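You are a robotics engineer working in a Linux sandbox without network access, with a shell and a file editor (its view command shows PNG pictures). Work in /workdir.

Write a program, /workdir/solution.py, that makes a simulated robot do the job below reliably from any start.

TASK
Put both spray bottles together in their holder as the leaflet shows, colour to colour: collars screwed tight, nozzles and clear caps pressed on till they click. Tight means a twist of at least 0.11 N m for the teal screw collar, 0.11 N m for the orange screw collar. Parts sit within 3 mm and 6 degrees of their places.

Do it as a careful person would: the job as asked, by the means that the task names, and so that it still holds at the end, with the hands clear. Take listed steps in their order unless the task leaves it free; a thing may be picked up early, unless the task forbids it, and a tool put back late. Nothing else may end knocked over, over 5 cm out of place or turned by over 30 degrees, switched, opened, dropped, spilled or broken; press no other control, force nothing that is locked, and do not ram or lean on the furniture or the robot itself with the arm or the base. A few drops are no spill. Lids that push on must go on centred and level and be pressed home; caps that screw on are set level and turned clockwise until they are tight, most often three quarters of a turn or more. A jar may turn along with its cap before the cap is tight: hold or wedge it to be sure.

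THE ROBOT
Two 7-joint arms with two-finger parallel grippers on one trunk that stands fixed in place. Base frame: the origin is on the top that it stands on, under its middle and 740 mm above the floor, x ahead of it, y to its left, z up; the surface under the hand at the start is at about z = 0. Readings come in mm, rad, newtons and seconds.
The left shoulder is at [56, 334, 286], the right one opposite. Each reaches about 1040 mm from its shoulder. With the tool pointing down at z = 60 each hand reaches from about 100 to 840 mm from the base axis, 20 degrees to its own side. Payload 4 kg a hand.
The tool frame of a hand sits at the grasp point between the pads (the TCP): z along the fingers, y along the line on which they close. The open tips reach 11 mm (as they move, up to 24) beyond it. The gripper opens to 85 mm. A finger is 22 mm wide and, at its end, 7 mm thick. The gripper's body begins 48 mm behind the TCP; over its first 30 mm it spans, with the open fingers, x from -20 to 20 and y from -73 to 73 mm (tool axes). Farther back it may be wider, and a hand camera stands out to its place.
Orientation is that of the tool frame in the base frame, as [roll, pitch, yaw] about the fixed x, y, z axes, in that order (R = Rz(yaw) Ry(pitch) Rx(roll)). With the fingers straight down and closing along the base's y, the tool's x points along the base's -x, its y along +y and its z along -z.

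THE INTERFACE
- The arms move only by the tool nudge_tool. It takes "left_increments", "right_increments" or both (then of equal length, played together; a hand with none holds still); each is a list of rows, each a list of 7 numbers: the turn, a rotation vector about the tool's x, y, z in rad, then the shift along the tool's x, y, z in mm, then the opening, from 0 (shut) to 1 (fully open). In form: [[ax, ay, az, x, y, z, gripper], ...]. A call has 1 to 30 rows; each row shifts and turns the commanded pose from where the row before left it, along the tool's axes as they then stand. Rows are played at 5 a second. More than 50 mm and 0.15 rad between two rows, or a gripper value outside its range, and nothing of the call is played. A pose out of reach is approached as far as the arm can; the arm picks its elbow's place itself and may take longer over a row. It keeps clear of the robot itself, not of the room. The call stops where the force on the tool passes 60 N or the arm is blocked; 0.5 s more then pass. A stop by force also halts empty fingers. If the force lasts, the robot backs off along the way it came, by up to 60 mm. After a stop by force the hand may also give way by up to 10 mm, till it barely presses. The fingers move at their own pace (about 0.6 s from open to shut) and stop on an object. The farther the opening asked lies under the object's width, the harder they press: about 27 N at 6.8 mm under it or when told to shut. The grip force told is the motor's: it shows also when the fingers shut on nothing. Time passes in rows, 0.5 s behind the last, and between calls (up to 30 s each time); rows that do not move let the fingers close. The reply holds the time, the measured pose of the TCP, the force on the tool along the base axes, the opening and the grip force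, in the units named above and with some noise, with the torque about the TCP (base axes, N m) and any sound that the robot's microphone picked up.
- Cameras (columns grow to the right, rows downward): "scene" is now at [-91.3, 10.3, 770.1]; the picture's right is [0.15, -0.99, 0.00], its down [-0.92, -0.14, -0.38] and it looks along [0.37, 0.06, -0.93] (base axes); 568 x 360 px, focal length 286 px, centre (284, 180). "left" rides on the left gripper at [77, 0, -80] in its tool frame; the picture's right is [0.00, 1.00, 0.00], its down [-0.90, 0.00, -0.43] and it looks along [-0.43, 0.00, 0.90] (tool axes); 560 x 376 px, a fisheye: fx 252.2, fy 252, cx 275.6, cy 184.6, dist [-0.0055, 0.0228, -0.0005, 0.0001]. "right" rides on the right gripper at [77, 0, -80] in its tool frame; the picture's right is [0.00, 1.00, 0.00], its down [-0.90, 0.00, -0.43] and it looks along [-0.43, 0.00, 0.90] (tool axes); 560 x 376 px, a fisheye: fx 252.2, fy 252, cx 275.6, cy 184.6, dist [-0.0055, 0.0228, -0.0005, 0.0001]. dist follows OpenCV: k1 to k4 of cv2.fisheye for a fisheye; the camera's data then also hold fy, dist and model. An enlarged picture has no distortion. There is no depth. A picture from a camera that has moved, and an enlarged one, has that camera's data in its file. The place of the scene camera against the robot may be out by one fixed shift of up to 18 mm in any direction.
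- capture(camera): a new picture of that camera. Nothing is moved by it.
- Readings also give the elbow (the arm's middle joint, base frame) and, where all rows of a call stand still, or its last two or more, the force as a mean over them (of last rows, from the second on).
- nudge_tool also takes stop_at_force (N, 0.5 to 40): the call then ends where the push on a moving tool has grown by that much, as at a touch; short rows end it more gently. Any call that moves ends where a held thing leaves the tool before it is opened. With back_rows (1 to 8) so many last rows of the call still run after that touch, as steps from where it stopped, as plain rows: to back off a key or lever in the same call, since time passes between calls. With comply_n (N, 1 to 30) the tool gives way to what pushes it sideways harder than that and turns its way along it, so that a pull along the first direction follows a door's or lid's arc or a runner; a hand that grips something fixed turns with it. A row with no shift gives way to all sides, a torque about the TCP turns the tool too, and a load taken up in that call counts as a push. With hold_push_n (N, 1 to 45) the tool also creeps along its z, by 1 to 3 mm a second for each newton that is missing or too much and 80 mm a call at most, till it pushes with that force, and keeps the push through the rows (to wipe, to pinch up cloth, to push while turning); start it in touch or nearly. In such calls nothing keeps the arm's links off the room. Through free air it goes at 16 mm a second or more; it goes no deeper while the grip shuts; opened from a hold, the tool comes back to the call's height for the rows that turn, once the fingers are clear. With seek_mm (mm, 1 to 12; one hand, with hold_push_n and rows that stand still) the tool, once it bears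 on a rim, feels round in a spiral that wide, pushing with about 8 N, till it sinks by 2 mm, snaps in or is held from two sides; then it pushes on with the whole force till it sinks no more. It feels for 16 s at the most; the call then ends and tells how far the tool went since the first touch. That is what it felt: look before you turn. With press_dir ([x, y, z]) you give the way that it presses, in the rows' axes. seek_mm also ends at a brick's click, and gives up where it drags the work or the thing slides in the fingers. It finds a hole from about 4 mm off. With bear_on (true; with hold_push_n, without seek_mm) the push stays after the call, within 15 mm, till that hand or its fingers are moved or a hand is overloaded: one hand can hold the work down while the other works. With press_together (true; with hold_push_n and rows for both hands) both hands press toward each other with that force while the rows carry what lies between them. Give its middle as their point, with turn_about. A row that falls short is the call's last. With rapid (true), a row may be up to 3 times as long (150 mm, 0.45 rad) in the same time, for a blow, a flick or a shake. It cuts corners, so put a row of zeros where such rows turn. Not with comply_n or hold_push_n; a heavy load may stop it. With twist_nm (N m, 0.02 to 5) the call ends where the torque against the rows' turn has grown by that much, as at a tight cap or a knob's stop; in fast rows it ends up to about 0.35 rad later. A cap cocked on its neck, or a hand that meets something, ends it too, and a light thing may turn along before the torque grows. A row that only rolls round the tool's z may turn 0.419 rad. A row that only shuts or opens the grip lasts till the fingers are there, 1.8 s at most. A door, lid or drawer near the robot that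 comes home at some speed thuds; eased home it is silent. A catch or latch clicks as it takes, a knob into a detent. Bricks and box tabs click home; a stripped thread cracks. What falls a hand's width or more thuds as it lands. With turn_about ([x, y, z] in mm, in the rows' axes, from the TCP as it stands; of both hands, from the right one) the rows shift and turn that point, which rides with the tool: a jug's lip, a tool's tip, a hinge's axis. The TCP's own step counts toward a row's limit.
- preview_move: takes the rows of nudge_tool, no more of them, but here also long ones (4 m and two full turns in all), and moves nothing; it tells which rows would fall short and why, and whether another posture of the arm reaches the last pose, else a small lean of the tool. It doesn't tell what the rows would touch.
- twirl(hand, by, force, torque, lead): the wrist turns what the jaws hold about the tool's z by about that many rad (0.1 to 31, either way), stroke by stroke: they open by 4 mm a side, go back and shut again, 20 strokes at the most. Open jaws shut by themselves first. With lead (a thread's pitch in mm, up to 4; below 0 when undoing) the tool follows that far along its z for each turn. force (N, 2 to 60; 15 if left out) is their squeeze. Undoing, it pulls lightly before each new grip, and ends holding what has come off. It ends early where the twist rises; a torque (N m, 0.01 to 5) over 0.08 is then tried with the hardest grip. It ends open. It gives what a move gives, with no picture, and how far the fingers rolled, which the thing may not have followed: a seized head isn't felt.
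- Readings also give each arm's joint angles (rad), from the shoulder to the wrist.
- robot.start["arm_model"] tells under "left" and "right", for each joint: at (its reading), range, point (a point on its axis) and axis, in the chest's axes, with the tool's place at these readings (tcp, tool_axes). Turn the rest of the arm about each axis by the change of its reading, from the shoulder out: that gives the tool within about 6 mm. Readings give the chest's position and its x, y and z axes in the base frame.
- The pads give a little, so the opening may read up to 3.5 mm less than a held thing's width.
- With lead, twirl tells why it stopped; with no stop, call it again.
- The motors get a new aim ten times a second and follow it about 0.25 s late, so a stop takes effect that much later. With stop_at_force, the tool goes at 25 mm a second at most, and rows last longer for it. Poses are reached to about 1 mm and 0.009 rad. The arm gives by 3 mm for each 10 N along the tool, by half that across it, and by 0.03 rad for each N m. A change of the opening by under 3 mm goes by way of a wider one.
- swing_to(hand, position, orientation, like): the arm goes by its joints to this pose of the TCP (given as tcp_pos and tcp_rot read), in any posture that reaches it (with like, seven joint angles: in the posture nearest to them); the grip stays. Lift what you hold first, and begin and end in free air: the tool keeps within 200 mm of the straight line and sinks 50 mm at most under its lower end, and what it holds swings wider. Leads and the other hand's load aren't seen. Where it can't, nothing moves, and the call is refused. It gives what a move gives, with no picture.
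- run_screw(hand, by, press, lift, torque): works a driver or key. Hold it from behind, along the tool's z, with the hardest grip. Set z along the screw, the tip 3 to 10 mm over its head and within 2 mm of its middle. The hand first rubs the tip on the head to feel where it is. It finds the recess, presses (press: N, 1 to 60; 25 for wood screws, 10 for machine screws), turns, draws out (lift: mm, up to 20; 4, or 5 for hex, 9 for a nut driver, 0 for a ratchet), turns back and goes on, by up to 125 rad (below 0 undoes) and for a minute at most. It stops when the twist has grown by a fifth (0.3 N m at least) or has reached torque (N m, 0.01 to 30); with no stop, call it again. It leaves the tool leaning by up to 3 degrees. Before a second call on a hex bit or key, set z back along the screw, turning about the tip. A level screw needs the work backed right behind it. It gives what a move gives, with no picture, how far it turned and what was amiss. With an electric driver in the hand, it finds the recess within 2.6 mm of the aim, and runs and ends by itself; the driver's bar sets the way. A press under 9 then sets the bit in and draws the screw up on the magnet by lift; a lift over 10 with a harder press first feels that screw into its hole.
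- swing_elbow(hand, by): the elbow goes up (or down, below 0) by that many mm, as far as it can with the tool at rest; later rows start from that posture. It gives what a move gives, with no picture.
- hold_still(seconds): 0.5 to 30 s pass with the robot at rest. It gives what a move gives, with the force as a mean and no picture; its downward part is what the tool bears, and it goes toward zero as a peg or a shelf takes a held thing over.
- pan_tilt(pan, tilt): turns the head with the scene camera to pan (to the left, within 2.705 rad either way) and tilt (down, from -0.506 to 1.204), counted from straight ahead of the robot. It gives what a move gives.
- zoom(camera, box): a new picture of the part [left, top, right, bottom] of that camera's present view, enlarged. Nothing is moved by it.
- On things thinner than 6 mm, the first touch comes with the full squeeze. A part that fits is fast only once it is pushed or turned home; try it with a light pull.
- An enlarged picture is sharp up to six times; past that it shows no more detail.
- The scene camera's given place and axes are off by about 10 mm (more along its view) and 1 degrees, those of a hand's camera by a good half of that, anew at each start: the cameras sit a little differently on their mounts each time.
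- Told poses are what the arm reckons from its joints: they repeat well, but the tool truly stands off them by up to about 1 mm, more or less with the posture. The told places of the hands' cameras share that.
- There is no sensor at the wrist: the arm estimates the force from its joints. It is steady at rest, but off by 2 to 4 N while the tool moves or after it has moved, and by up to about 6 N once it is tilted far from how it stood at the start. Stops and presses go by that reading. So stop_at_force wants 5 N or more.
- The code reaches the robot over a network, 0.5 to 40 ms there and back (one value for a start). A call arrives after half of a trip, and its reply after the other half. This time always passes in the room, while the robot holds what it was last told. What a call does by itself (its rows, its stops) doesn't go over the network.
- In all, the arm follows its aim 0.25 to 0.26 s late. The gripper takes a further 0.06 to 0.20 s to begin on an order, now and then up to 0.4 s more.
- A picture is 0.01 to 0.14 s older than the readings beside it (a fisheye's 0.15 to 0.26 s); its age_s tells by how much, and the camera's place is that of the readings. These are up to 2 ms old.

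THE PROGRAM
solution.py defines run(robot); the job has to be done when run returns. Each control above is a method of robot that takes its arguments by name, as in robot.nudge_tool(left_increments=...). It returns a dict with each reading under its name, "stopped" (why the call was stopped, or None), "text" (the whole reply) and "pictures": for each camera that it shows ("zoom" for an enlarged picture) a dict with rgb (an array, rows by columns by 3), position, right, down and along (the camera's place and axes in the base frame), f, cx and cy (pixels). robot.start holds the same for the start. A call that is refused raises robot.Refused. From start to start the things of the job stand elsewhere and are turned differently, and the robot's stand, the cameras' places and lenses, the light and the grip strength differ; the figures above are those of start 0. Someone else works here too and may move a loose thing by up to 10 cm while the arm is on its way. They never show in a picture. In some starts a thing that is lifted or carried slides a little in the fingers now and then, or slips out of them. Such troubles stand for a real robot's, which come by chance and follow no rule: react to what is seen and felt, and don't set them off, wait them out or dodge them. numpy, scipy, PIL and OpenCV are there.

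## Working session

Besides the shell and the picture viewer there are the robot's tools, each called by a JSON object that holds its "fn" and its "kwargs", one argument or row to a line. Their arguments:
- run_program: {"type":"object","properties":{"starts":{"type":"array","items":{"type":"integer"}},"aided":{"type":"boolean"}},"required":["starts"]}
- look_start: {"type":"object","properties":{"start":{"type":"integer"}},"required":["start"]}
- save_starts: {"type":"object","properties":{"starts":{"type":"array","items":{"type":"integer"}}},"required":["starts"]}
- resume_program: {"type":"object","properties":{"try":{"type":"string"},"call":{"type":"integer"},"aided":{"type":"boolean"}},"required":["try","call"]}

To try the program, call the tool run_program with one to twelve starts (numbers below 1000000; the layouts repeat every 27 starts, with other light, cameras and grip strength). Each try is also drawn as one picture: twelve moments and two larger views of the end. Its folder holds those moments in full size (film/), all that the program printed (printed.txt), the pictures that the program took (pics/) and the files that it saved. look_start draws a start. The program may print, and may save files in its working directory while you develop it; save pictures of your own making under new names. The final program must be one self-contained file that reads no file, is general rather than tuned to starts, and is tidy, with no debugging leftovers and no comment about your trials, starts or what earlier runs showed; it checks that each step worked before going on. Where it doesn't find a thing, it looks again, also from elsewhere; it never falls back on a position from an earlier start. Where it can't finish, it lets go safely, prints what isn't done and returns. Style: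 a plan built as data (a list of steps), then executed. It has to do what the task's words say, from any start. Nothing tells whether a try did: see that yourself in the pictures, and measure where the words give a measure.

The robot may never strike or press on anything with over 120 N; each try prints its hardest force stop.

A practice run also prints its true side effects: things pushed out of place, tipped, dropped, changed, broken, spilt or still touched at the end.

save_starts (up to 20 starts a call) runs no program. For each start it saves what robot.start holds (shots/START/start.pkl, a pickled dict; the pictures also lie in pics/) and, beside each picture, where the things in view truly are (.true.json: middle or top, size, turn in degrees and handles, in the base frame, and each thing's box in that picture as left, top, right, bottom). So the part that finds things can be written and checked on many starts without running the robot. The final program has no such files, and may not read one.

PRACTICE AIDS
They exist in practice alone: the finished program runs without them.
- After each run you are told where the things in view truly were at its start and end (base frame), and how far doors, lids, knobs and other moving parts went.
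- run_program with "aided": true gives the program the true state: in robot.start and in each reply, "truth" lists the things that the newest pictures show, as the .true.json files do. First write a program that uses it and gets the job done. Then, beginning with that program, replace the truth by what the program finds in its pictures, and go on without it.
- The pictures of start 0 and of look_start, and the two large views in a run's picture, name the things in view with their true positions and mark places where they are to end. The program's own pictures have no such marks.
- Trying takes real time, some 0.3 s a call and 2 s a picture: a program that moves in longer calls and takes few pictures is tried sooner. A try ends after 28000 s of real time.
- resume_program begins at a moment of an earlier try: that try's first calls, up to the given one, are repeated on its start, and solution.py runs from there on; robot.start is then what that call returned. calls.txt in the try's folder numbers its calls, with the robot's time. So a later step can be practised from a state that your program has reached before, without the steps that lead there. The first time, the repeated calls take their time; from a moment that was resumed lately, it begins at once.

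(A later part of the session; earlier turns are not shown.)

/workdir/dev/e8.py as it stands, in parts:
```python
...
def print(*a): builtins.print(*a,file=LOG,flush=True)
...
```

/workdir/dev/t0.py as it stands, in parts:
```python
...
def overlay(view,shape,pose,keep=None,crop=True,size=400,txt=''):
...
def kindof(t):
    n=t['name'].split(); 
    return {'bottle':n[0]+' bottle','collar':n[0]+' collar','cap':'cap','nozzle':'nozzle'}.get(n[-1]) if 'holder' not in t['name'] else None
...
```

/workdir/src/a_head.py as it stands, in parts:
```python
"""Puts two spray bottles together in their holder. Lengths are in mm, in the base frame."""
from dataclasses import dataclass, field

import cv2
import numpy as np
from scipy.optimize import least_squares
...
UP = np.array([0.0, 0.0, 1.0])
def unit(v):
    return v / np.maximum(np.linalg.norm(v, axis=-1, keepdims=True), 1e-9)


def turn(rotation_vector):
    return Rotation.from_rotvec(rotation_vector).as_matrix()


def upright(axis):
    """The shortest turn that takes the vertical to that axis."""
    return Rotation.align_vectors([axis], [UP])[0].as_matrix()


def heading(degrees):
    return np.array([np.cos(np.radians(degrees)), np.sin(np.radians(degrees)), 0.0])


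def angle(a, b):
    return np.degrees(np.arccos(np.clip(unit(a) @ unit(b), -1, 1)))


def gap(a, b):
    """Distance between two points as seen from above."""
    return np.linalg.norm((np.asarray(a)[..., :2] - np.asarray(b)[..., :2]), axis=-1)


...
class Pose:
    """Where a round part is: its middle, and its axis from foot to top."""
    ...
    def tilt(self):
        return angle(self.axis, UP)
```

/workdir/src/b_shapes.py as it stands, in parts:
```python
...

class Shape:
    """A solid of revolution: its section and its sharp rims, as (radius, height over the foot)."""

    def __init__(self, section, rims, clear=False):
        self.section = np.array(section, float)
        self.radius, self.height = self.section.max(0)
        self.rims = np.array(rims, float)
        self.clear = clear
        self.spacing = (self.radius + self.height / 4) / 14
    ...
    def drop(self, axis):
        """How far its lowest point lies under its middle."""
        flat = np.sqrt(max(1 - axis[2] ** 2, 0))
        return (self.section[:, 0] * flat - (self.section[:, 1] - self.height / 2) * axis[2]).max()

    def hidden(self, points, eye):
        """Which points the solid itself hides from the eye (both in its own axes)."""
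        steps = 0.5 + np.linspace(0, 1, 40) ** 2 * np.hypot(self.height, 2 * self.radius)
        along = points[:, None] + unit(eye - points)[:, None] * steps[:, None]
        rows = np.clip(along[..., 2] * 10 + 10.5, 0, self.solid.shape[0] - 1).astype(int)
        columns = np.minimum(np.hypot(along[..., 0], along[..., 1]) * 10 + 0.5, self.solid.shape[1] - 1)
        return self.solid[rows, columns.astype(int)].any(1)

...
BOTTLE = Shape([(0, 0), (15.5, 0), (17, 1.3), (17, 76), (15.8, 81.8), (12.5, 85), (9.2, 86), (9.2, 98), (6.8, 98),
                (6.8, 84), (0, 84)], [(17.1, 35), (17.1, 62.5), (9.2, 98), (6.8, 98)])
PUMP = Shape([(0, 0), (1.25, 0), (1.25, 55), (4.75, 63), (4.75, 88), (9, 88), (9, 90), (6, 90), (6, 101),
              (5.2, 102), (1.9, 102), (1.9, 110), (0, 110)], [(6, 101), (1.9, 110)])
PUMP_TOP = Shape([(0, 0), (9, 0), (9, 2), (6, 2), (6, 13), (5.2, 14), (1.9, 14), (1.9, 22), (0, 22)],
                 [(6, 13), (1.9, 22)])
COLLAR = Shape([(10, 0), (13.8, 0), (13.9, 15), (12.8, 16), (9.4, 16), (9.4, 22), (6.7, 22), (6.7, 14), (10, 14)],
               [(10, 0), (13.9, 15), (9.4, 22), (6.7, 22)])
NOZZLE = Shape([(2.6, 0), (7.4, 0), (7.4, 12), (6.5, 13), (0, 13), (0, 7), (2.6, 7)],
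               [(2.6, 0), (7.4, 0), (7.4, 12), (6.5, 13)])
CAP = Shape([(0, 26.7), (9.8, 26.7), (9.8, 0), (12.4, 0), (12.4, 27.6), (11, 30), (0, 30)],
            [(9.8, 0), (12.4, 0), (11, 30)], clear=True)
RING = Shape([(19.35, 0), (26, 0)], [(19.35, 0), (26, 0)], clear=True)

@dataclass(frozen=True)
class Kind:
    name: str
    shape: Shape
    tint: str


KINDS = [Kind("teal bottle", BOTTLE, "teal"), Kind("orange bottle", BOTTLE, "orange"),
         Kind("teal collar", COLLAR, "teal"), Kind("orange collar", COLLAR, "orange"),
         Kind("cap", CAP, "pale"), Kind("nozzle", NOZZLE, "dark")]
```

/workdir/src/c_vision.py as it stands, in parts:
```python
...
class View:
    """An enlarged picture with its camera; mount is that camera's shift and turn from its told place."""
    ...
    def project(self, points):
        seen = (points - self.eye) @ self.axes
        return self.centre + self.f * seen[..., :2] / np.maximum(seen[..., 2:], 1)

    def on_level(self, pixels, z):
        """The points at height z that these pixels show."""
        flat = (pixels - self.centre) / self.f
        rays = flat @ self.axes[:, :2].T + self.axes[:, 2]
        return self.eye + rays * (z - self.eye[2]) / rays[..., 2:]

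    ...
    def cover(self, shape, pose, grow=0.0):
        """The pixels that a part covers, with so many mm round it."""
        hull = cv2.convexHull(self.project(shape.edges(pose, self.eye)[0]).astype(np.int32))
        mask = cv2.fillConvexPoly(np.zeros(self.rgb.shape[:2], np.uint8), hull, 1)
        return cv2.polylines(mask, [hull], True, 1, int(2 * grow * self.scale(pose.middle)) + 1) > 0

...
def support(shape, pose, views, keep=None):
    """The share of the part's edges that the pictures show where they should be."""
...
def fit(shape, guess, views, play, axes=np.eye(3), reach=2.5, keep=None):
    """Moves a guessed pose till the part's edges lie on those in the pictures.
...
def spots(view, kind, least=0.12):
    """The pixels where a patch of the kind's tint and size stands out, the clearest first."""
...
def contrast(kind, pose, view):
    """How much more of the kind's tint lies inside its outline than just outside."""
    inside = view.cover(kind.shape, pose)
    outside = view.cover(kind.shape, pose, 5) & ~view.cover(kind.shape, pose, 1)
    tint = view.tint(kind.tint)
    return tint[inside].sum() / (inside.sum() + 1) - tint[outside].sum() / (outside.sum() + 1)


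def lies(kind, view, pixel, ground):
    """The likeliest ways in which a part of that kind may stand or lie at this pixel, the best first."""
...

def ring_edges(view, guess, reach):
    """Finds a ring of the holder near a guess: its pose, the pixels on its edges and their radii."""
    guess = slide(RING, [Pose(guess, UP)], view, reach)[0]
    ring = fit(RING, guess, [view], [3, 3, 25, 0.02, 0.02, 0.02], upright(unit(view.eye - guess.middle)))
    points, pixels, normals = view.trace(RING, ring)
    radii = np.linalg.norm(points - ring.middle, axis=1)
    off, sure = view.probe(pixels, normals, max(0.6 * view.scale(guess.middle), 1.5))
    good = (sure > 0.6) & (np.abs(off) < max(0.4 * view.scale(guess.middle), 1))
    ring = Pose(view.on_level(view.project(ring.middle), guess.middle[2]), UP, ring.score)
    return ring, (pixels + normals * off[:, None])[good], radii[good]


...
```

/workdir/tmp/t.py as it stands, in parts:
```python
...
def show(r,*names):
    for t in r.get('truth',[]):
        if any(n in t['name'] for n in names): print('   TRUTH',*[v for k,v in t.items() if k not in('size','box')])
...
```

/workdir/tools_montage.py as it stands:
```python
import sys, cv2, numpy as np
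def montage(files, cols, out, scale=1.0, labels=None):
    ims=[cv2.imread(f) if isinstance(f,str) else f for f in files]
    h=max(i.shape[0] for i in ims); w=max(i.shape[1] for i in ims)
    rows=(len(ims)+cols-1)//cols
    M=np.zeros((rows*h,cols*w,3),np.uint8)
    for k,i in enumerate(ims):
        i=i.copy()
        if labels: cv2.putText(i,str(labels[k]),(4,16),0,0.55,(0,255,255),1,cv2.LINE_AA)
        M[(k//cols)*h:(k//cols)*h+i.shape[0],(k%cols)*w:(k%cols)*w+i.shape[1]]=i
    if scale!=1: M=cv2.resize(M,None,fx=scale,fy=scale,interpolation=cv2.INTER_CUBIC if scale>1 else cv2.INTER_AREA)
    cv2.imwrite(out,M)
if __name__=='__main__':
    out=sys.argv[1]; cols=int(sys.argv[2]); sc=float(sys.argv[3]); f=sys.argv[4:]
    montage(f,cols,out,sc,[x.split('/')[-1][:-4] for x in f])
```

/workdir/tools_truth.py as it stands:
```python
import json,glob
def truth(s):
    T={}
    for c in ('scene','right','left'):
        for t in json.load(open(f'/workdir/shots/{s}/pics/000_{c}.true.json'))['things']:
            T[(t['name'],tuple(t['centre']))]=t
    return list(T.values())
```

```bash
cd /workdir; python3 - <<'E'
s=open('src/a_head.py').read()
s=s.replace("from dataclasses import dataclass, field\n","from dataclasses import dataclass\nfrom functools import lru_cache\nfrom itertools import product\n")
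s=s.replace('''        return angle(self.axis, UP)
''','''        return angle(self.axis, UP)

    def out_of(self, position, axes):
        """This pose, given in a tool's frame, in the base frame."""
        return Pose(position + axes @ self.middle, axes @ self.axis, self.score)

    def into(self, position, axes):
        """This pose in a tool's frame."""
        return Pose(axes.T @ (self.middle - position), axes.T @ self.axis, self.score)
''')
open('src/a_head.py','w').write(s)

s=open('src/b_shapes.py').read()
i=s.index("@dataclass(frozen=True)\nclass Kind")
s=s[:i]+'''@dataclass(frozen=True)
class Kind:
    """A sort of part. It is gripped where it is so wide, within band; from above, the fingertips go down to tips."""
    name: str
    shape: Shape
    tint: str
    width: float = 0.0
    band: tuple = (0, 0)
    tips: float = 0.0


BOTTLES = {colour: Kind(f"{colour} bottle", BOTTLE, colour, 34, (30, 76), 56) for colour in COLOURS}
COLLARS = {colour: Kind(f"{colour} collar", COLLAR, colour, 27.8, (0, 15), 2.5) for colour in COLOURS}
CAPS = Kind("cap", CAP, "pale", 24.8, (0, 27), 11)
NOZZLES = Kind("nozzle", NOZZLE, "dark", 14.8, (0, 12), 2.5)
PUMPS = Kind("pump", PUMP, "pale", 12, (90, 101), 92)
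KINDS = [*BOTTLES.values(), *COLLARS.values(), CAPS, NOZZLES]

'''
s=s.replace('''class Shape:''','''COLOURS = ("teal", "orange")


class Shape:''',1)
s=s.replace('''    def hidden(self''','''    def standing(self, place, z):
        """Its pose when it stands upright at that place with its foot at height z."""
        return Pose(np.array([place[0], place[1], z + self.height / 2]), UP)

    def hidden(self''',1)
open('src/b_shapes.py','w').write(s)

s=open('src/c_vision.py').read()
s=s.replace('''def ring_edges(view''','''def identify(kind, views, point, ground):
    """How the part at that point rests, from pictures taken from different sides."""
    shape = kind.shape
    guesses = [pose for view in views for pose in lies(kind, view, view.project(point), ground)]
    guesses.append(Pose(guesses[0].middle, -guesses[0].axis))
    poses = [fit(shape, guess, views, [3, 3, 3, 0.15, 0.15, 0.15], reach=2) for guess in guesses]
    pose = max(poses, key=lambda pose: pose.score * (1.03 if pose.tilt < 5 else 1))
    axis = np.sign(pose.axis[2]) * UP if abs(pose.axis[2]) > 0.995 else pose.axis
    axis = unit(axis * [1, 1, 0]) if abs(axis[2]) < 0.05 else axis
    level = ground(pose.middle) + shape.drop(axis)
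    if abs(axis[2]) in (0, 1) and abs(level - pose.middle[2]) < 3.5:
        play = [2, 2, 0.01, 1e-4, 1e-4, 0.05]
        pose = fit(shape, Pose(np.r_[pose.middle[:2], level], axis), views, play, reach=1.5)
    return pose


def ring_edges(view''',1)
open('src/c_vision.py','w').write(s)
E
cat > src/d_scene.py <<'E'
# ---------------------------------------------------------------- the work place

BOARD_TOP, HOLDER_TOP, STAND_TOP = 9.0, 37.0, 101.0
CLEAR_HEIGHT = 180.0


@dataclass(eq=False)
class Thing:
    """A part and its pose. One that sits on a stand or on a bottle shows only above the height perch."""
    kind: Kind
    pose: Pose
    merit: float = 1.0
    perch: float = 0.0

    def shows(self, points):
        return points[:, 2] > self.perch - 0.5 if self.perch else np.ones(len(points), bool)


class Scene:
    """The board with its holder and pump stands, placed by the two rings, and what has been seen on it."""

    def __init__(self, rings):
        self.rings = dict(zip(COLOURS, rings))
        across = unit(rings[0] - rings[1])
        across = across * np.sign(across[1])
        self.axes = np.array([np.cross(across, UP), across, UP]).T
        self.origin = rings.mean(0) * [1, 1, 0]
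        self.stands = [self.point(75, side * 250, STAND_TOP) for side in (1, -1)]
        self.loose = [Thing(PUMPS, PUMP.standing(stand, STAND_TOP - 88), 1, STAND_TOP) for stand in self.stands]
        self.built = []

    def point(self, ahead, across, z):
        return self.origin + self.axes @ [ahead, across, z]

    def ground(self, points, margin=0.0):
        """The height of the table, the board or the holder under these points, or within margin of them."""
        ahead, across, _ = np.moveaxis((points - self.origin) @ self.axes, -1, 0)
        level = np.zeros_like(ahead)
        for middle, deep, wide, top in ((75, 155, 360, BOARD_TOP), (0, 43, 96, 19), (0, 33, 86, HOLDER_TOP)):
            level = np.where((np.abs(ahead - middle) < deep + margin) & (np.abs(across) < wide + margin), top, level)
        return level

    def within(self, points):
        """Which points are in front of the leaflet, off the wall and away from the robot's own columns."""
        ahead, across, z = np.moveaxis((points - self.origin) @ self.axes, -1, 0)
        free = (across > -590) & ((ahead < 240 + 0.2 * z) | (np.abs(across) > 330) | (z > 290))
        for column, radius in (((60, 330), 50), ((60, -330), 50), ((0, 0), 62)):
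            free &= gap(points, column) > radius
        return free

    def room(self, points, margin, but=()):
        """How high the lowest of these points stays over whatever is under it or within margin of that."""
        level = self.ground(points, margin)
        for stand in self.stands:
            distance = gap(points, stand) - margin
            level = np.maximum(level, np.where(distance < 10, STAND_TOP, np.where(distance < 17, 16, 0)))
        for thing in self.loose + self.built:
            if thing in but:
                continue
            shape, pose = thing.kind.shape, thing.pose
            lean = np.linalg.norm(pose.axis[:2])
            way = heading(np.degrees(np.arctan2(pose.axis[1], pose.axis[0])))
            along, aside = np.abs((points - pose.middle) @ np.array([way, [-way[1], way[0], 0]]).T).T
            beyond = np.maximum(along - shape.height / 2 * lean, 0) / (shape.radius * abs(pose.axis[2]) + margin + 0.01)
            under = np.hypot(beyond, aside / (shape.radius + margin)) < 1
            level = np.maximum(level, under * (pose.middle[2] + shape.drop(-pose.axis)))
        return (points[:, 2] - level).min()

    def open_places(self):
        """Places on the board, those with the most space round them first."""
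        places = np.array([self.point(ahead, across, BOARD_TOP)
                           for ahead in range(-30, 151, 20) for across in range(-210, 211, 20)])
        edge = [self.point(ahead, across, 0) for ahead in (-40, 40) for across in range(-90, 91, 30)]
        space = [gap(places, point) for point in edge] + [gap(places, stand) - 35 for stand in self.stands]
        space += [gap(places, thing.pose.middle) - thing.kind.shape.height / 2 for thing in self.loose]
        space = np.min(space, axis=0) * (self.ground(places) == BOARD_TOP)
        return places[np.argsort(-np.minimum(space, 75) + 0.05 * gap(places, self.origin))][:(space > 30).sum()]

    def scan(self, view, kinds=KINDS):
        """Notes the loose parts that a picture shows. Bigger parts come first and claim their pixels."""
        claimed = np.zeros(view.rgb.shape[:2], bool)
        known = [(RING, Pose(ring, UP)) for ring in self.rings.values()]
        known += [(PUMP_TOP, PUMP_TOP.standing(stand, STAND_TOP)) for stand in self.stands]
        for shape, pose in known + [(thing.kind.shape, thing.pose) for thing in self.built]:
            claimed |= view.cover(shape, pose, 2)
        found = []
        for kind in kinds:
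            for pixel in spots(view, kind)[:12]:
                column, row = pixel.astype(int)
                point = view.on_level(pixel, 15)
                if claimed[row, column] or point[0] < 0 or not self.within(point):
                    continue
                pose = lies(kind, view, pixel, self.ground)[0]
                merit = pose.score * contrast(kind, pose, view)
                if merit > 0.2 and pose.score > 0.4:
                    found.append(Thing(kind, pose, merit))
                    claimed |= view.cover(kind.shape, pose, 1)
        for thing in found:
            self.note(thing)
        return found

    def note(self, thing):
        """Adds a loose part, in place of an earlier sighting of it."""
        self.forget(thing)
        self.loose.append(thing)

    def forget(self, thing):
        self.loose = [other for other in self.loose if other.kind is not thing.kind
                      or gap(other.pose.middle, thing.pose.middle) > 6 + thing.kind.shape.radius]


def find_rings(views):
    """The holder's two rings in pictures of the table, as (view, place) for each colour; None if they are not there."""
    found = {colour: [] for colour in COLOURS}
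    for colour, candidates in found.items():
        for view in views:
            for pixel in spots(view, Kind("ring", RING, colour), 0.05)[:8]:
                ring = ring_edges(view, view.on_level(pixel, HOLDER_TOP), 26)[0]
                if ring.score > 0.45:
                    candidates.append((view, ring))
    pairs = [(a, b) for a in found["teal"] for b in found["orange"] if abs(gap(a[1].middle, b[1].middle) - 90) < 8]
    best = max(pairs, key=lambda pair: pair[0][1].score + pair[1][1].score, default=None)
    return best and [(view, ring.middle) for view, ring in best]


def sight(view, k, place, reach):
    """One ring in one picture, as calibrate takes it; an empty list if it does not show."""
    ring, pixels, radii = ring_edges(view, place, reach)
    return [(view, k, pixels, radii)] if ring.score > 0.45 else []


E
cat > src/e_arm.py <<'E'
# ---------------------------------------------------------------- the arms

UPPER_ARM, FOREARM, HAND_LENGTH = 421.0, 314.5, 309.5
FULL_OPENING = 85.0
LENS = np.array([77.0, 0.0, -80.0])
LENS_AXES = np.array([[0, 1, 0], [-0.9024, 0, -0.4309], [-0.4309, 0, 0.9024]]).T
PARKING = {"left": (np.array([260.0, 560.0, 400.0]), 50), "right": (np.array([330.0, -350.0, 430.0]), 0)}


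class Trouble(Exception):
    """Something did not go as it should; the step may be tried again."""


@lru_cache(maxsize=4096)
def tool_axes(yaw, pitch=0.0):
    """Fingers down, the camera toward the heading yaw; pitch swings the fingers toward the camera's side."""
    return Rotation.from_euler("ZXY", [yaw, 180, pitch], degrees=True).as_matrix()


def fingertips(opening):
    """How far the fingertips stand past the TCP."""
    return np.interp(opening, [26, 34, 51, 70, 85], [24, 23, 20.7, 16, 10.8])


@lru_cache(maxsize=None)
def hand_points(opening=FULL_OPENING, shut=0.0):
    """Points on the hand and wrist, in the tool frame, for fingers that move between two openings."""
    points = [(x, side * (opening / 2 + y), fingertips(shut) - back)
              for back, thick in ((0, 8), (8, 14), (22, 19), (37, 24), (55, 28))
              for x, side, y in product((-11, 0, 11), (-1, 1), (0, thick / 2, thick))]
    knuckles, camera = ((-20, 20), (-73, 73), (-78, -48)), ((60, 94), (-15, 15), (-100, -66))
    plug, module = ((-53, -29), (-15, 15), (-110, -70)), ((32, 77), (-46, 46), (-160, -120))
    for box in (knuckles, camera, plug, module):
        points += product(*(np.linspace(low, high, int((high - low) / 18) + 2) for low, high in box))
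    points += [heading(a) * (40 if z > -120 else 46) + UP * z for a in range(0, 360, 30) for z in range(-80, -330, -40)]
    return np.array(points)


class Arm:
    def __init__(self, robot, name, readings):
        self.robot, self.name, self.readings = robot, name, readings
        self.side = 1 if name == "left" else -1
        self.shoulder = np.array([60.0, 330.0 * self.side, 286.0])
        self.mount = np.zeros(6)
        self.aim = self.place()
        self.opening = float(self.read("width"))
        self.load, self.load_width = None, 0.0
        self.parked = self.at_rest = False
        self.sounds = []

    def read(self, what):
        return np.array(self.readings[f"{self.name}_{what}"], float)

    def place(self):
        return self.read("tcp_pos"), Rotation.from_euler("xyz", self.read("tcp_rot")).as_matrix()

    def holds(self):
        return self.load is not None and abs(self.read("width") + 1 - self.load_width) < 4.5

    def load_pose(self):
        return self.load.pose.out_of(*self.place())

    def outward(self, point):
        """The heading from the shoulder to a point."""
        return np.degrees(np.arctan2(point[1] - self.shoulder[1], point[0] - self.shoulder[0]))

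    def posture(self, position, axes):
        """Joint angles for this tool pose with the elbow up, or None where a joint would be near its end."""
        wrist = position - HAND_LENGTH * axes[:, 2] - self.shoulder
        span = np.linalg.norm(wrist)
        if not 258 < span < 715:
            return None
        bend = np.arccos((span ** 2 - UPPER_ARM ** 2 - FOREARM ** 2) / (2 * UPPER_ARM * FOREARM))
        lean = np.arccos(wrist[2] / span) - np.arcsin(FOREARM * np.sin(bend) / span)
        pan = np.arctan2(wrist[1], wrist[0])
        rest = (turn(UP * pan) @ turn([0, lean + bend, 0])).T @ axes * [-1, -1, 1]
        sign = 1 if rest[0, 2] >= 0 else -1
        roll = np.arctan2(sign * rest[1, 2], sign * rest[0, 2])
        nod = sign * np.arccos(np.clip(rest[2, 2], -1, 1))
        spin = np.arctan2(sign * rest[2, 1], -sign * rest[2, 0])
        if abs(nod) > 1.9 or abs(spin) > 2.8 or abs(pan) > 2.0:
            return None
        return np.array([-self.side * pan, lean, 0, bend, self.side * roll, nod, self.side * spin])

    def lifted(self, position, axes, load=None):
        """The place straight over this one where the hand and its load are clear of all that stands on the board."""
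        lowest = (hand_points() @ axes[2]).min()
        if load:
            lowest = min(lowest, load.pose.middle @ axes[2] - load.kind.shape.drop(axes @ load.pose.axis))
        return np.r_[position[:2], CLEAR_HEIGHT - lowest]

    def reaches(self, scene, position, axes, load=None):
        """Whether the hand can come down to this pose, clear of the room and of the other, parked arm."""
        points = position + hand_points() @ axes.T
        other = PARKING["right" if self.side > 0 else "left"][0]
        return (scene.within(points).all() and gap(points, other).min() > 135
                and gap(points, self.shoulder * [1, -1, 1]).min() > 170
                and self.posture(position, axes) is not None
                and self.posture(self.lifted(position, axes, load), axes) is not None)

    def call(self, control, **arguments):
        reply = getattr(self.robot, control)(**arguments)
        self.readings.update(reply)
        self.sounds += [line for line in reply["text"].splitlines() if line.startswith("heard")]
        self.parked = self.at_rest = False
        return reply

    def arrive(self, reply, position, axes, may_stop=False):
        short = reply["stopped"] or "out of reach" in reply["text"]
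        self.aim = self.place() if short else (position, axes)
        if self.load and not self.holds():
            raise Trouble(f"the {self.load.kind.name} has left the fingers")
        if short and not (may_stop and reply["stopped"]):
            raise Trouble(f"the {self.name} arm fell short ({reply['stopped'] or 'out of reach'})")
        return bool(short)

    def swing(self, position, axes):
        """Goes by the joints, through free air."""
        posture = self.posture(position, axes)
        if posture is None:
            raise Trouble(f"the {self.name} arm does not reach there")
        try:
            reply = self.call("swing_to", hand=self.name, position=position.tolist(), like=posture.tolist(),
                              orientation=Rotation.from_matrix(axes).as_euler("xyz").tolist())
        except self.robot.Refused as refusal:
            raise Trouble(f"the {self.name} arm has no way there ({refusal})")
        self.arrive(reply, position, axes)

    def move(self, position=None, axes=None, step=40.0, rest=0, **feel):
        """Goes in a straight line, then rests for so many rows. With a way to feel, tells whether that stopped it."""
        start, first = self.aim
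        position = start if position is None else position
        axes = first if axes is None else axes
        spin = Rotation.from_matrix(first.T @ axes).as_rotvec()
        shift = position - start
        only_rolls = np.linalg.norm(shift[:2]) < 1e-6 and np.linalg.norm(spin[:2]) < 1e-6 and abs(shift[2]) < 1e-6
        count = int(max(np.linalg.norm(shift) / step, np.linalg.norm(spin) / (0.4 if only_rolls else 0.14))) + 1
        rows = [[*spin / count, *(first @ turn(spin * k / count)).T @ shift / count] for k in range(count)]
        return self.play(rows + [[0] * 6] * rest, position, axes, **feel)

    def shift(self, by, **how):
        return self.move(self.aim[0] + by, **how)

    def play(self, rows, position, axes, **feel):
        rows = [[float(value) for value in (*row, np.clip(self.opening / FULL_OPENING, 0, 1))] for row in rows]
        for k in range(0, len(rows), 30):
            reply = self.call("nudge_tool", **{f"{self.name}_increments": rows[k:k + 30]}, **feel)
            if self.arrive(reply, position, axes, may_stop=bool(feel)):
                return True
        return False

    def steer(self, point, onto):
        """Shifts level till a point that rides with the tool is measured to be over another."""
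        for _ in range(3):
            self.settle()
            position, axes = self.place()
            miss = (onto - position - axes @ point) * [1, 1, 0]
            if np.linalg.norm(miss) < 0.2:
                return
            self.shift(miss)

    def settle(self):
        if not self.at_rest:
            self.move(rest=1)
            self.at_rest = True

    def grip(self, opening):
        self.opening = opening
        self.play([[0] * 6], *self.aim)

    def let_go(self, spare=12.0):
        width, self.load = self.read("width"), None
        self.grip(float(width + spare))

    def rise(self):
        above = self.lifted(*self.aim, self.load)
        if above[2] > self.aim[0][2] + 1:
            self.move(above)

    def park(self):
        if not self.parked:
            position, yaw = PARKING[self.name]
            self.rise()
            self.swing(position, tool_axes(yaw))
            self.parked = True

    def look(self, point, half):
        """An enlarged picture that reaches half mm round a point."""
        self.settle()
        position, axes = self.place()
        seen = (axes @ LENS_AXES).T @ (point - position - axes @ LENS)
        pixel = np.array([275.6, 184.6]) + 252 * unit(seen[:2]) * np.arccos(unit(seen)[2])
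        reach = 252 * np.arctan(half / np.linalg.norm(seen))
        pixel = np.clip(pixel, reach, np.array([560, 376]) - reach)
        box = np.r_[pixel - reach, pixel + reach].clip(0, [560, 376, 560, 376])
        return View(self.robot.zoom(camera=self.name, box=box.tolist())["pictures"]["zoom"], self.mount)


E
cat > src/f_grasp.py <<'E'
# ---------------------------------------------------------------- choosing grasps

PITCHES = (0, 10, -10, 20, -20, 30, -30, 38, -38, 45, -45, 52, -52)
SET_DOWN, TO_LIE = 50.0, 150.0


@dataclass
class Grasp:
    arm: Arm
    position: np.ndarray
    axes: np.ndarray
    opening: float
    width: float
    cost: float


def lean(held):
    """The pitch of the tool at which a held part is upright."""
    return np.degrees(np.arctan2(held.axis[0], -held.axis[2]))


def fit_to_mount(load):
    """Whether a part that is held like this can go straight onto the stack."""
    return angle(load.pose.axis, -UP) < (60 if load.kind is PUMPS else 7)


def ways_down(load, width):
    """How the hand can set a part down, best first, as (cost, pitch, the TCP's height over the ground).

    It is best left upright, else lying, and must neither fall far nor topple."""
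    shape, held = load.kind.shape, load.pose
    hand = hand_points(width + 12, width)
    steady = 0.35 * np.degrees(np.arctan2(2 * shape.radius, shape.height))
    level = [round(lean(held) + quarter) for quarter in (-180, -90, 0, 90, 180)]
    ways = []
    for pitch in [pitch for pitch in level if abs(pitch) < 60] + list(range(-60, 61, 6)):
        axes = tool_axes(0, pitch)
        tilt = angle(axes @ held.axis, UP)
        quarters = round(tilt / 90)
        off = abs(tilt - 90 * quarters)
        if off < (18 if quarters == 1 else steady):
            touching = shape.drop(axes @ held.axis) - axes[2] @ held.middle
            fall = max(1.5 - (hand @ axes[2]).min() - touching, 0)
            if fall < (6.5 if shape.height < 50 else 1):
                ways.append((TO_LIE * quarters + 3 * fall + off + 0.1 * abs(pitch), pitch, touching + fall))
    return sorted(ways)


def approaches(thing):
    """The ways in which the tool may be turned to grip a part, as (cost, axes, width, heights on the part to aim at)."""
    kind, pose = thing.kind, thing.pose
    along_band = np.linspace(kind.band[0] + 3, kind.band[1] + 1, 5)
    if abs(pose.axis[2]) > 0.5:
        frame = upright(pose.axis * np.sign(pose.axis[2]))
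        heights = [kind.tips + 11] if pose.axis[2] > 0 else along_band - 4
        return [(0.6 * abs(pitch), frame @ tool_axes(yaw, pitch), kind.width, heights)
                for yaw in range(0, 360, 15) for pitch in PITCHES]
    yaw = np.degrees(np.arctan2(pose.axis[1], pose.axis[0]))
    ways = [(0.3 * abs(pitch), tool_axes(yaw + flip, pitch), kind.width, along_band)
            for flip in (0, 180) for pitch in PITCHES]
    if kind.shape.height < 50:
        ways += [(20 + 0.3 * abs(pitch), tool_axes(yaw + flip, pitch), kind.shape.height, [kind.shape.height / 2])
                 for flip in (90, 270) for pitch in PITCHES[:7]]
    return ways


def between_pads(kind, held, width):
    """How many mm of the part's flank, or of its end past the middle, the pads get hold of."""
    if abs(held.axis[1]) > 0.7:
        contact = held.middle + UP * np.arange(-2, 8, 0.5)[:, None]
    else:
        contact = held.middle + held.axis * (np.arange(*kind.band, 0.5) + 0.25 - kind.shape.height / 2)[:, None]
    back = fingertips(width) - contact[:, 2]
    return 0.5 * ((np.abs(contact[:, 0]) < 10) & (back > 0) & (back < 37)).sum()


def choose_grasp(scene, arms, thing, failed=()):
    """The grasp with which a part gets onto the stack soonest and with the most room; None if there is none."""
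    kind, pose = thing.kind, thing.pose
    options = []
    for arm, (cost, axes, width, heights) in product(arms, approaches(thing)):
        cost += 0.04 * angle(axes[:, 0], heading(arm.outward(pose.middle))) + 0.02 * gap(pose.middle, arm.shoulder)
        cost += 40 * sum(angle(axes[:, 0], tried[:, 0]) < 20 for tried in failed)
        options.append((cost, arm, axes, width, heights))
    best = None
    for least, arm, axes, width, heights in sorted(options, key=lambda option: option[0]):
        direct = fit_to_mount(Thing(kind, Pose(pose.middle, axes.T @ pose.axis)))
        least += 0 if direct else SET_DOWN
        for height, aside in product(heights, (0, 5, -5)):
            if best and least + 2 * abs(aside) >= best.cost:
                continue
            aimed = pose.middle + pose.axis * (height - kind.shape.height / 2) + axes @ [aside, 0, 11 - fingertips(width)]
            if not arm.reaches(scene, aimed + 5 * UP, axes):
                continue
            for spare, margin, narrow in ((17, 8, 0), (12, 4, 10), (7, 1.5, 25)):
                hand = aimed + hand_points(width + spare, width) @ axes.T
                position = aimed + UP * max(1.5 - scene.room(hand, margin, [thing]), 0)
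                load = Thing(kind, pose.into(position, axes))
                hold = between_pads(kind, load.pose, width)
                if hold < 5.5:
                    continue
                ways = [(0,)] if direct else ways_down(load, width)
                cost = least + 2 * abs(aside) + narrow + 4 * max(9 - hold, 0) + (ways[0][0] if ways else np.inf)
                cost += direct * 2 * (position - aimed)[2]
                if cost < (best.cost if best else np.inf):
                    best = Grasp(arm, position, axes, width + spare, width, cost)
    return best


def choose_resting_place(scene, arms, arm):
    """Where to set a held part down so that it can be gripped better: the tool's position and axes, and its pose."""
    shape = arm.load.kind.shape
    hand = hand_points(arm.load_width + 14, arm.load_width)
    places = scene.open_places()
    for cost, pitch, height in ways_down(arm.load, arm.load_width)[:4]:
        best, tried = None, 0
        for place, rel in product(places[:40:2], (0, 45, -45, 90, -90, 135, -135, 180)):
            axes = tool_axes(arm.outward(place) + rel, pitch)
            position = place + UP * height - axes @ arm.load.pose.middle * [1, 1, 0]
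            if not arm.reaches(scene, position, axes, arm.load) or scene.room(position + hand @ axes.T, 10) < 1.4:
                continue
            axis = axes @ arm.load.pose.axis
            axis = np.sign(axis[2]) * UP if abs(axis[2]) > 0.7 else unit(axis * [1, 1, 0])
            pose = Pose(place + UP * shape.drop(axis), axis)
            if scene.room(pose.middle + np.outer([-0.5, 0, 0.5], axis * [1, 1, 0]) * shape.height, 25) < 0:
                continue
            after = choose_grasp(scene, arms, Thing(arm.load.kind, pose))
            tried += 1
            if after and (not best or after.cost < best[0]):
                best = after.cost, position, axes, pose
            if best and (best[0] < max(cost, TO_LIE) or tried > 6):
                return best[1:]
        if best:
            return best[1:]
    raise Trouble(f"there is no room to set the {arm.load.kind.name} down")


E
cat > dev/t9.py <<'E'
# planner on the true layouts
exec(open('dev/t0.py').read())
from tools_truth import truth
K={k.name:k for k in KINDS}
class Fake(Arm):
    def __init__(s,name):
        s.name=name; s.side=1 if name=='left' else -1; s.shoulder=np.array([60.,330*s.side,286]); s.load=None
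arms=[Fake('left'),Fake('right')]
def ypr(R):
    y,_,p=Rotation.from_matrix(R).as_euler('ZXY',degrees=True); 
    return 'y%.0f p%.0f'%(np.degrees(np.arctan2(R[1,1],R[0,1]))+90,np.degrees(np.arctan2(-R[2,0],-R[2,2]))*-1)
AX=pickle.load(open('tmp/axes.pkl','rb')) if glob.glob('tmp/axes.pkl') else {}
def scene_of(st):
    T=truth(st); H=np.array([t for t in T if 'holder' in t['name']][0]['centre']); H[2]=37
    sc=Scene(np.array([H+[0,45,0],H-[0,45,0]]))
    for t in T:
        if kindof(t):
            k=K[kindof(t)]; c=np.array(t['centre']); tl=np.radians(t['tilt'])
            ax=AX.get((st,k.name,t['tilt']),UP*np.cos(tl)+np.sin(tl)*heading(t['yaw']))
            if t['tilt'] in(0,90,180): c[2]=sc.ground(c)+k.shape.drop(ax)
            sc.note(Thing(k,Pose(c,ax)))
    return sc
if __name__=='__main__':
  for st in map(int,sys.argv[1:]):
    sc=scene_of(st); out=[]
    for k in (*BOTTLES.values(),PUMPS,PUMPS,*COLLARS.values(),NOZZLES,NOZZLES,CAPS,CAPS):
        th=[t for t in sc.loose if t.kind is k][0]; txt='%s(%d,%d t%.0f)'%(k.name,*th.pose.middle[:2],th.pose.tilt); t0=time.time()
        for i in range(4):
            g=choose_grasp(sc,arms,th); sc.forget(th)
            if not g: txt+=' NO GRASP'; break
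            a=g.arm; a.load=Thing(k,th.pose.into(g.position,g.axes)); a.load_width=g.width
            txt+=' [%s %s o%.0f hold%.1f c%.0f]'%(a.name[0],ypr(g.axes),g.opening-g.width,between_pads(k,a.load.pose,g.width),g.cost)
            if fit_to_mount(a.load): break
            try: p,R,pose=choose_resting_place(sc,arms,a)
            except Trouble: txt+=' NO PLACE'; break
            lp=a.load.pose.out_of(p,R)
            txt+=' -> %s tilt%.0f fall%.1f'%(ypr(R),lp.tilt,lp.middle[2]-k.shape.drop(lp.axis)-9); th=Thing(k,pose); sc.note(th)
        if i or not g or g.cost>22: print(st,txt,'%.1fs'%(time.time()-t0))
        if k in BOTTLES.values(): sc.built.append(Thing(k,BOTTLE.standing(sc.rings[k.tint],15)))
E
cat > dev/t10.py <<'E'
exec(open('dev/t0.py').read())
cal=pickle.load(open('tmp/cal.pkl','rb')); K={k.name:k for k in KINDS}; AX={}
for st in (0,10,23,7,13,17):
    d=load(st); sc=Scene(cal[st,'rings'])
    for p in d['parts']:
        t=p[0]
        if not kindof(t) or not t['tilt']: continue
        k=K[kindof(t)]; V=[View(q[2],cal[st,q[0]]) for q in p[2:4]]; c=np.array(t['centre'])
        b=identify(k,V,c+[2,2,0],sc.ground); AX[st,k.name,t['tilt']]=b.axis
        print(st,k.name,t['tilt'],t['yaw'],b.middle-c,b.axis,'%.2f'%b.score,np.degrees(np.arctan2(b.axis[1],b.axis[0])).round())
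pickle.dump(AX,open('tmp/axes.pkl','wb'))
E
export OMP_NUM_THREADS=1; python3 dev/t10.py; python3 - <<'E'
from tools_truth import truth
for st in (11,14,20): print(st,[(t['name'],t['centre'],t['yaw'],t['tilt']) for t in truth(st) if t['tilt']])
E
```

```text
0 teal bottle 90 97.0 [0.11 0.75 0.  ] [-0.99 -0.12 -0.  ] 0.61 -173.0
10 cap 90 -91.0 [-0.33 -0.53 -0.6 ] [-1.    0.02 -0.  ] 0.56 179.0
10 nozzle 180 153.0 [-1.19  0.16 -0.5 ] [ 0. -0. -1.] 0.76 -42.0
23 orange collar 20 -177.0 [-0.95  0.65 -0.75] [-0.33 -0.02  0.94] 0.71 -177.0
23 teal collar 31 -140.0 [ 0.11  0.66 -1.52] [-0.5   0.01  0.87] 0.73 179.0
7 nozzle 90 -4.0 [ 1.03 -0.1   0.4 ] [-0.07 -1.    0.  ] 0.51 -94.0
13 teal bottle 90 -90.0 [-1.63 -0.14 -0.  ] [-1. -0. -0.] 0.63 -180.0
17 cap 90 171.0 [ 0.31 -0.31  0.4 ] [-0.15 -0.99 -0.  ] 0.65 -99.0Traceback (most recent call last):
  File "<stdin>", line 2, in <module>
KeyError: 'tilt'
```

```bash
cd /workdir; cat > dev/t11.py <<'E'
exec(open('dev/t0.py').read())
cal=pickle.load(open('tmp/cal.pkl','rb')); K={k.name:k for k in KINDS}; ims=[]
for st in (7,10,17):
    d=load(st); sc=Scene(cal[st,'rings'])
    for p in d['parts']:
        t=p[0]
        if not kindof(t) or not t['tilt']: continue
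        k=K[kindof(t)]; V=[View(q[2],cal[st,q[0]]) for q in p[2:4]]; c=np.array(t['centre'])
        b=identify(k,V,c+[2,2,0],sc.ground); ims+=[overlay(v,k.shape,b,size=320,txt='%d %.2f'%(st,support(k.shape,b,[v]))) for v in V]
montage(ims,4,'tmp/m.png')
from tools_truth import truth
for st in (11,14,20): print(st,[(t['name'],t['centre'],t['yaw'],t['tilt']) for t in truth(st) if t.get('tilt')])
E
OMP_NUM_THREADS=1 python3 dev/t11.py
```

```text
11 [('teal spray bottle', [252.0, -282.0, 17.0], 2.0, 90)]
14 [('teal screw collar', [147.0, 66.0, 16.0], -85.0, 22)]
20 [('orange screw collar', [198.0, -209.0, 16.0], 157.0, 24)]
```

View /workdir/tmp/m.png

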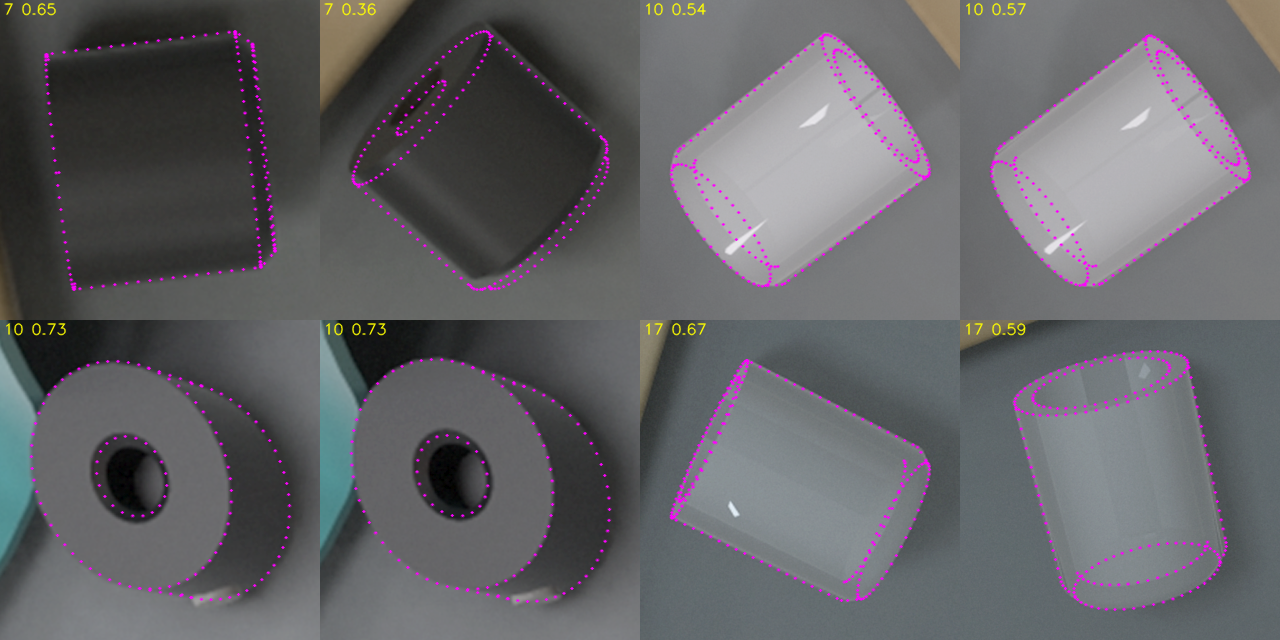

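```bash
cd /workdir; python3 - <<'E'
import pickle,numpy as np
AX=pickle.load(open('tmp/axes.pkl','rb'))
AX[11,'teal bottle',90]=np.array([0.03,-1,0]); 
for st,n,t in((14,'teal collar',22),(20,'orange collar',24)): AX[st,n,t]=np.array([-np.sin(np.radians(t)),0,np.cos(np.radians(t))])
pickle.dump(AX,open('tmp/axes.pkl','wb'))
s=open('src/b_shapes.py').read()
s=s.replace("""NOZZLE = Shape([(2.6, 0), (7.4, 0), (7.4, 12), (6.5, 13), (0, 13), (0, 7), (2.6, 7)],
               [(2.6, 0), (7.4, 0), (7.4, 12), (6.5, 13)])""","""NOZZLE = Shape([(2.9, 0), (7.4, 0), (7.4, 12), (6.5, 13), (0, 13), (0, 7), (2.9, 7)],
               [(2.9, 0), (7.4, 0), (7.4, 12), (6.5, 13)])""")
open('src/b_shapes.py','w').write(s)
E
export OMP_NUM_THREADS=1; (python3 dev/t9.py $(seq 0 13) > tmp/a.txt 2>&1 &  python3 dev/t9.py $(seq 14 26) > tmp/b.txt 2>&1; wait); cat tmp/a.txt tmp/b.txt | cut -c1-250
```

```text
0 teal bottle(151,-36 t90) [r y7 p0 o17 hold13.0 c209] -> y7 p0 tilt90 fall-0.0 [l y7 p30 o17 hold23.0 c77] -> y254 p-60 tilt0 fall-0.0 [l y-15 p-0 o17 hold20.0 c8] 4.1s
0 nozzle(282,-327 t0) [r y0 p-10 o17 hold9.0 c62] -> y46 p-10 tilt0 fall0.0 [l y-45 p0 o17 hold9.5 c9] 0.1s
1 nozzle(226,253 t0) [l y-30 p-20 o17 hold8.0 c72] -> y-46 p-20 tilt0 fall0.0 [r y45 p0 o17 hold9.5 c9] 0.1s
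2 teal collar(160,330 t0) [l y0 p-30 o17 hold11.0 c74] -> y-77 p-30 tilt0 fall-0.0 [l y-30 p0 o17 hold12.5 c9] 0.1s
2 nozzle(134,241 t0) [l y-45 p-30 o17 hold8.0 c79] -> y-77 p-30 tilt0 fall0.0 [l y-30 p0 o17 hold9.5 c9] 0.1s
3 teal collar(185,347 t0) [l y15 p-30 o17 hold10.5 c75] -> y-81 p-30 tilt0 fall-0.0 [l y-30 p0 o17 hold12.5 c8] 0.1s
3 cap(218,-310 t0) [r y0 p-20 o17 hold16.5 c68] -> y55 p-20 tilt0 fall0.0 [l y-30 p0 o17 hold16.0 c8] 0.1s
3 cap(241,322 t0) [l y-15 p-20 o17 hold16.5 c69] -> y-36 p-20 tilt0 fall0.0 [l y-30 p0 o17 hold16.0 c8] 0.1s
4 nozzle(183,-198 t0) [r y30 p-20 o17 hold8.0 c73] -> y36 p-20 tilt0 fall0.0 [r y30 p0 o17 hold9.5 c8] 0.1s
5 teal collar(217,177 t0) [r y-15 p-0 o17 hold12.5 c24] 0.0s
5 nozzle(264,-349 t0) [r y0 p-10 o17 hold9.0 c62] -> y40 p-10 tilt0 fall0.0 [r y45 p0 o17 hold9.5 c10] 0.1s
6 cap(188,-284 t0) [r y15 p-30 o17 hold17.5 c75] -> y96 p-30 tilt0 fall0.0 [l y-45 p0 o17 hold16.0 c8] 0.1s
6 cap(190,200 t0) [l y-45 p-20 o17 hold16.5 c68] -> y-42 p-20 tilt0 fall0.0 [l y-45 p0 o17 hold16.0 c8] 0.1s
7 nozzle(286,-376 t90) [r y266 p-20 o17 hold7.0 c98] -> y88 p60 tilt10 fall3.2 [l y-45 p0 o17 hold9.5 c10] 0.2s
8 teal bottle(234,-233 t0) [r y30 p-10 o17 hold20.0 c61] -> y38 p-10 tilt0 fall0.0 [r y45 p0 o17 hold20.0 c5] 0.1s
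8 orange bottle(220,352 t0) [l y15 p-20 o17 hold20.5 c68] -> y67 p-20 tilt0 fall0.0 [r y45 p0 o17 hold20.0 c5] 0.1s
8 nozzle(198,24 t0) [l y180 p0 o12 hold9.5 c31] 0.1s
9 nozzle(229,-309 t0) [r y0 p-20 o17 hold8.0 c72] -> y47 p-20 tilt0 fall0.0 [l y-30 p0 o17 hold9.5 c9] 0.1s
10 nozzle(268,478 t180) [l y90 p-20 o17 hold7.5 c258] -> y-88 p60 tilt100 fall2.1 [l y-88 p-20 o17 hold8.5 c87] -> y-88 p60 tilt10 fall1.0 [l y-45 p0 o17 hold9.5 c9] 5.3s
10 cap(133,281 t90) [l y-1 p-38 o17 hold11.5 c219] -> y-81 p-38 tilt90 fall-0.0 [l y-81 p38 o17 hold11.0 c77] -> y-81 p-52 tilt0 fall0.0 [l y-30 p0 o17 hold16.0 c8] 1.5s
11 teal bottle(252,-282 t90) [r y92 p-20 o17 hold13.5 c215] -> y57 p-20 tilt90 fall0.0 [l y237 p-30 o17 hold14.5 c76] -> y209 p60 tilt0 fall-0.0 [r y60 p0 o17 hold20.0 c7] 1.6s
11 nozzle(188,299 t0) [l y0 p-30 o17 hold8.0 c79] -> y-71 p-30 tilt0 fall-0.0 [l y-30 p0 o17 hold9.5 c8] 0.2s
11 cap(197,384 t0) [l y15 p-20 o17 hold14.0 c68] -> y-26 p-20 tilt0 fall0.0 [l y-30 p0 o17 hold16.0 c8] 0.1s
12 teal bottle(218,-212 t0) [r y30 p-10 o17 hold20.0 c61] -> y38 p-10 tilt0 fall0.0 [r y45 p0 o17 hold20.0 c5] 0.1s
13 teal bottle(161,-321 t90) [r y0 p-30 o17 hold14.5 c215] -> y118 p-30 tilt90 fall0.0 [r y-62 p-30 o17 hold15.5 c73] -> y89 p60 tilt0 fall0.0 [r y45 p0 o17 hold20.0 c9] 1.0s
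14 orange bottle(207,276 t0) [l y-15 p-20 o17 hold20.5 c68] -> y-36 p-20 tilt0 fall0.0 [l y-30 p0 o17 hold20.0 c8] 0.1s
14 teal collar(147,66 t22) [r y43 p6 o17 hold10.0 c66] -> y55 p-10 tilt0 fall-0.0 [l y-30 p0 o17 hold12.5 c8] 0.1s
14 orange collar(249,-255 t0) [r y15 p-10 o17 hold12.0 c62] -> y55 p-10 tilt0 fall-0.0 [l y-30 p0 o17 hold12.5 c8] 0.1s
14 nozzle(175,207 t0) [l y-75 p-20 o17 hold8.0 c73] -> y-36 p-20 tilt0 fall-0.0 [l y-30 p0 o17 hold9.5 c8] 0.1s
15 nozzle(276,-337 t0) [r y15 p-10 o17 hold9.0 c62] -> y47 p-10 tilt0 fall-0.0 [l y-45 p0 o17 hold9.5 c9] 0.1s
15 cap(206,-360 t0) [r y-15 p-20 o17 hold16.5 c68] -> y47 p-20 tilt0 fall-0.0 [l y-45 p0 o17 hold16.0 c9] 0.1s
16 nozzle(181,182 t0) [l y-15 p-20 o12 hold8.0 c83] -> y-26 p-20 tilt0 fall0.0 [l y-30 p0 o17 hold9.5 c8] 0.2s
17 orange bottle(183,207 t0) [l y-45 p-20 o17 hold20.5 c68] -> y-26 p-20 tilt0 fall0.0 [l y-30 p0 o17 hold20.0 c8] 0.1s
17 nozzle(197,-53 t0) [r y0 p0 o12 hold9.5 c29] 0.1s
17 cap(329,-240 t90) [r y81 p0 o17 hold13.0 c208] -> y53 p-0 tilt90 fall0.0 [l y233 p-30 o17 hold19.0 c77] -> y-71 p60 tilt0 fall-0.0 [l y-30 p0 o17 hold16.0 c8] 1.5s
18 cap(239,387 t0) [l y15 p-20 o17 hold16.5 c69] -> y-37 p-20 tilt0 fall0.0 [l y-30 p0 o17 hold16.0 c9] 0.1s
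19 cap(248,-281 t0) [r y30 p-20 o17 hold16.5 c69] -> y43 p-20 tilt0 fall-0.0 [l y-45 p0 o17 hold16.0 c10] 0.1s
20 orange collar(198,-209 t24) [r y42 p-13 o17 hold9.5 c75] -> y83 p-30 tilt0 fall-0.0 [r y45 p0 o17 hold12.5 c9] 0.1s
20 cap(277,-234 t0) [r y30 p-10 o17 hold16.0 c62] -> y38 p-10 tilt0 fall-0.0 [r y45 p0 o17 hold16.0 c9] 0.1s
20 cap(219,200 t0) [l y-45 p-10 o17 hold16.0 c62] -> y-46 p-10 tilt0 fall0.0 [r y45 p0 o17 hold16.0 c9] 0.1s
21 cap(209,-243 t0) [r y15 p-20 o17 hold16.5 c68] -> y50 p-20 tilt0 fall0.0 [l y-45 p0 o17 hold16.0 c9] 0.1s
22 orange bottle(237,332 t0) [l y0 p-10 o17 hold20.0 c61] -> y-38 p-10 tilt0 fall0.0 [l y-45 p0 o17 hold20.0 c9] 0.1s
22 nozzle(227,-364 t0) [r y-15 p-20 o17 hold8.0 c72] -> y46 p-20 tilt0 fall-0.0 [l y-45 p0 o17 hold9.5 c9] 0.1s
23 teal collar(201,141 t30) [l y-41 p3 o17 hold9.5 c69] -> y-37 p-20 tilt0 fall0.0 [l y-30 p0 o17 hold12.5 c9] 0.1s
23 orange collar(195,59 t20) [l y-59 p-1 o17 hold9.0 c63] -> y-37 p-10 tilt0 fall-0.0 [l y-30 p0 o17 hold12.5 c9] 0.1s
23 nozzle(347,-19 t0) [l y195 p0 o7 hold9.5 c49] 0.1s
23 nozzle(257,300 t0) [l y-30 p-10 o17 hold9.0 c62] -> y-37 p-10 tilt0 fall-0.0 [l y-30 p0 o17 hold9.5 c9] 0.1s
24 nozzle(231,-340 t0) [r y0 p-20 o17 hold8.0 c72] -> y47 p-20 tilt0 fall-0.0 [l y-45 p0 o17 hold9.5 c9] 0.1s
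24 nozzle(145,112 t0) [l y0 p-10 o12 hold9.0 c74] -> y-46 p-10 tilt0 fall0.0 [l y-45 p0 o17 hold9.5 c9] 0.2s
25 orange bottle(162,198 t0) [l y-45 p-20 o17 hold20.5 c68] -> y-42 p-20 tilt0 fall0.0 [l y-45 p0 o17 hold20.0 c8] 0.1s
25 orange collar(183,-264 t0) [r y45 p-30 o17 hold10.5 c75] -> y96 p-30 tilt0 fall0.0 [l y-45 p0 o17 hold12.5 c8] 0.1s
25 nozzle(282,-330 t0) [r y270 p-30 o17 hold8.0 c83] -> y96 p-30 tilt0 fall-0.0 [l y-45 p0 o17 hold9.5 c8] 0.2s
25 cap(83,213 t0) [l y-75 p-30 o17 hold17.5 c75] -> y-87 p-30 tilt0 fall0.0 [l y-45 p0 o17 hold16.0 c8] 0.1s
26 teal bottle(175,-360 t0) [r y-15 p-30 o17 hold21.5 c75] -> y135 p-30 tilt0 fall0.0 [l y-30 p0 o17 hold20.0 c10] 0.1s
26 nozzle(220,-196 t0) [r y45 p-10 o17 hold9.0 c62] -> y47 p-10 tilt0 fall0.0 [l y-30 p0 o17 hold9.5 c9] 0.1s
```

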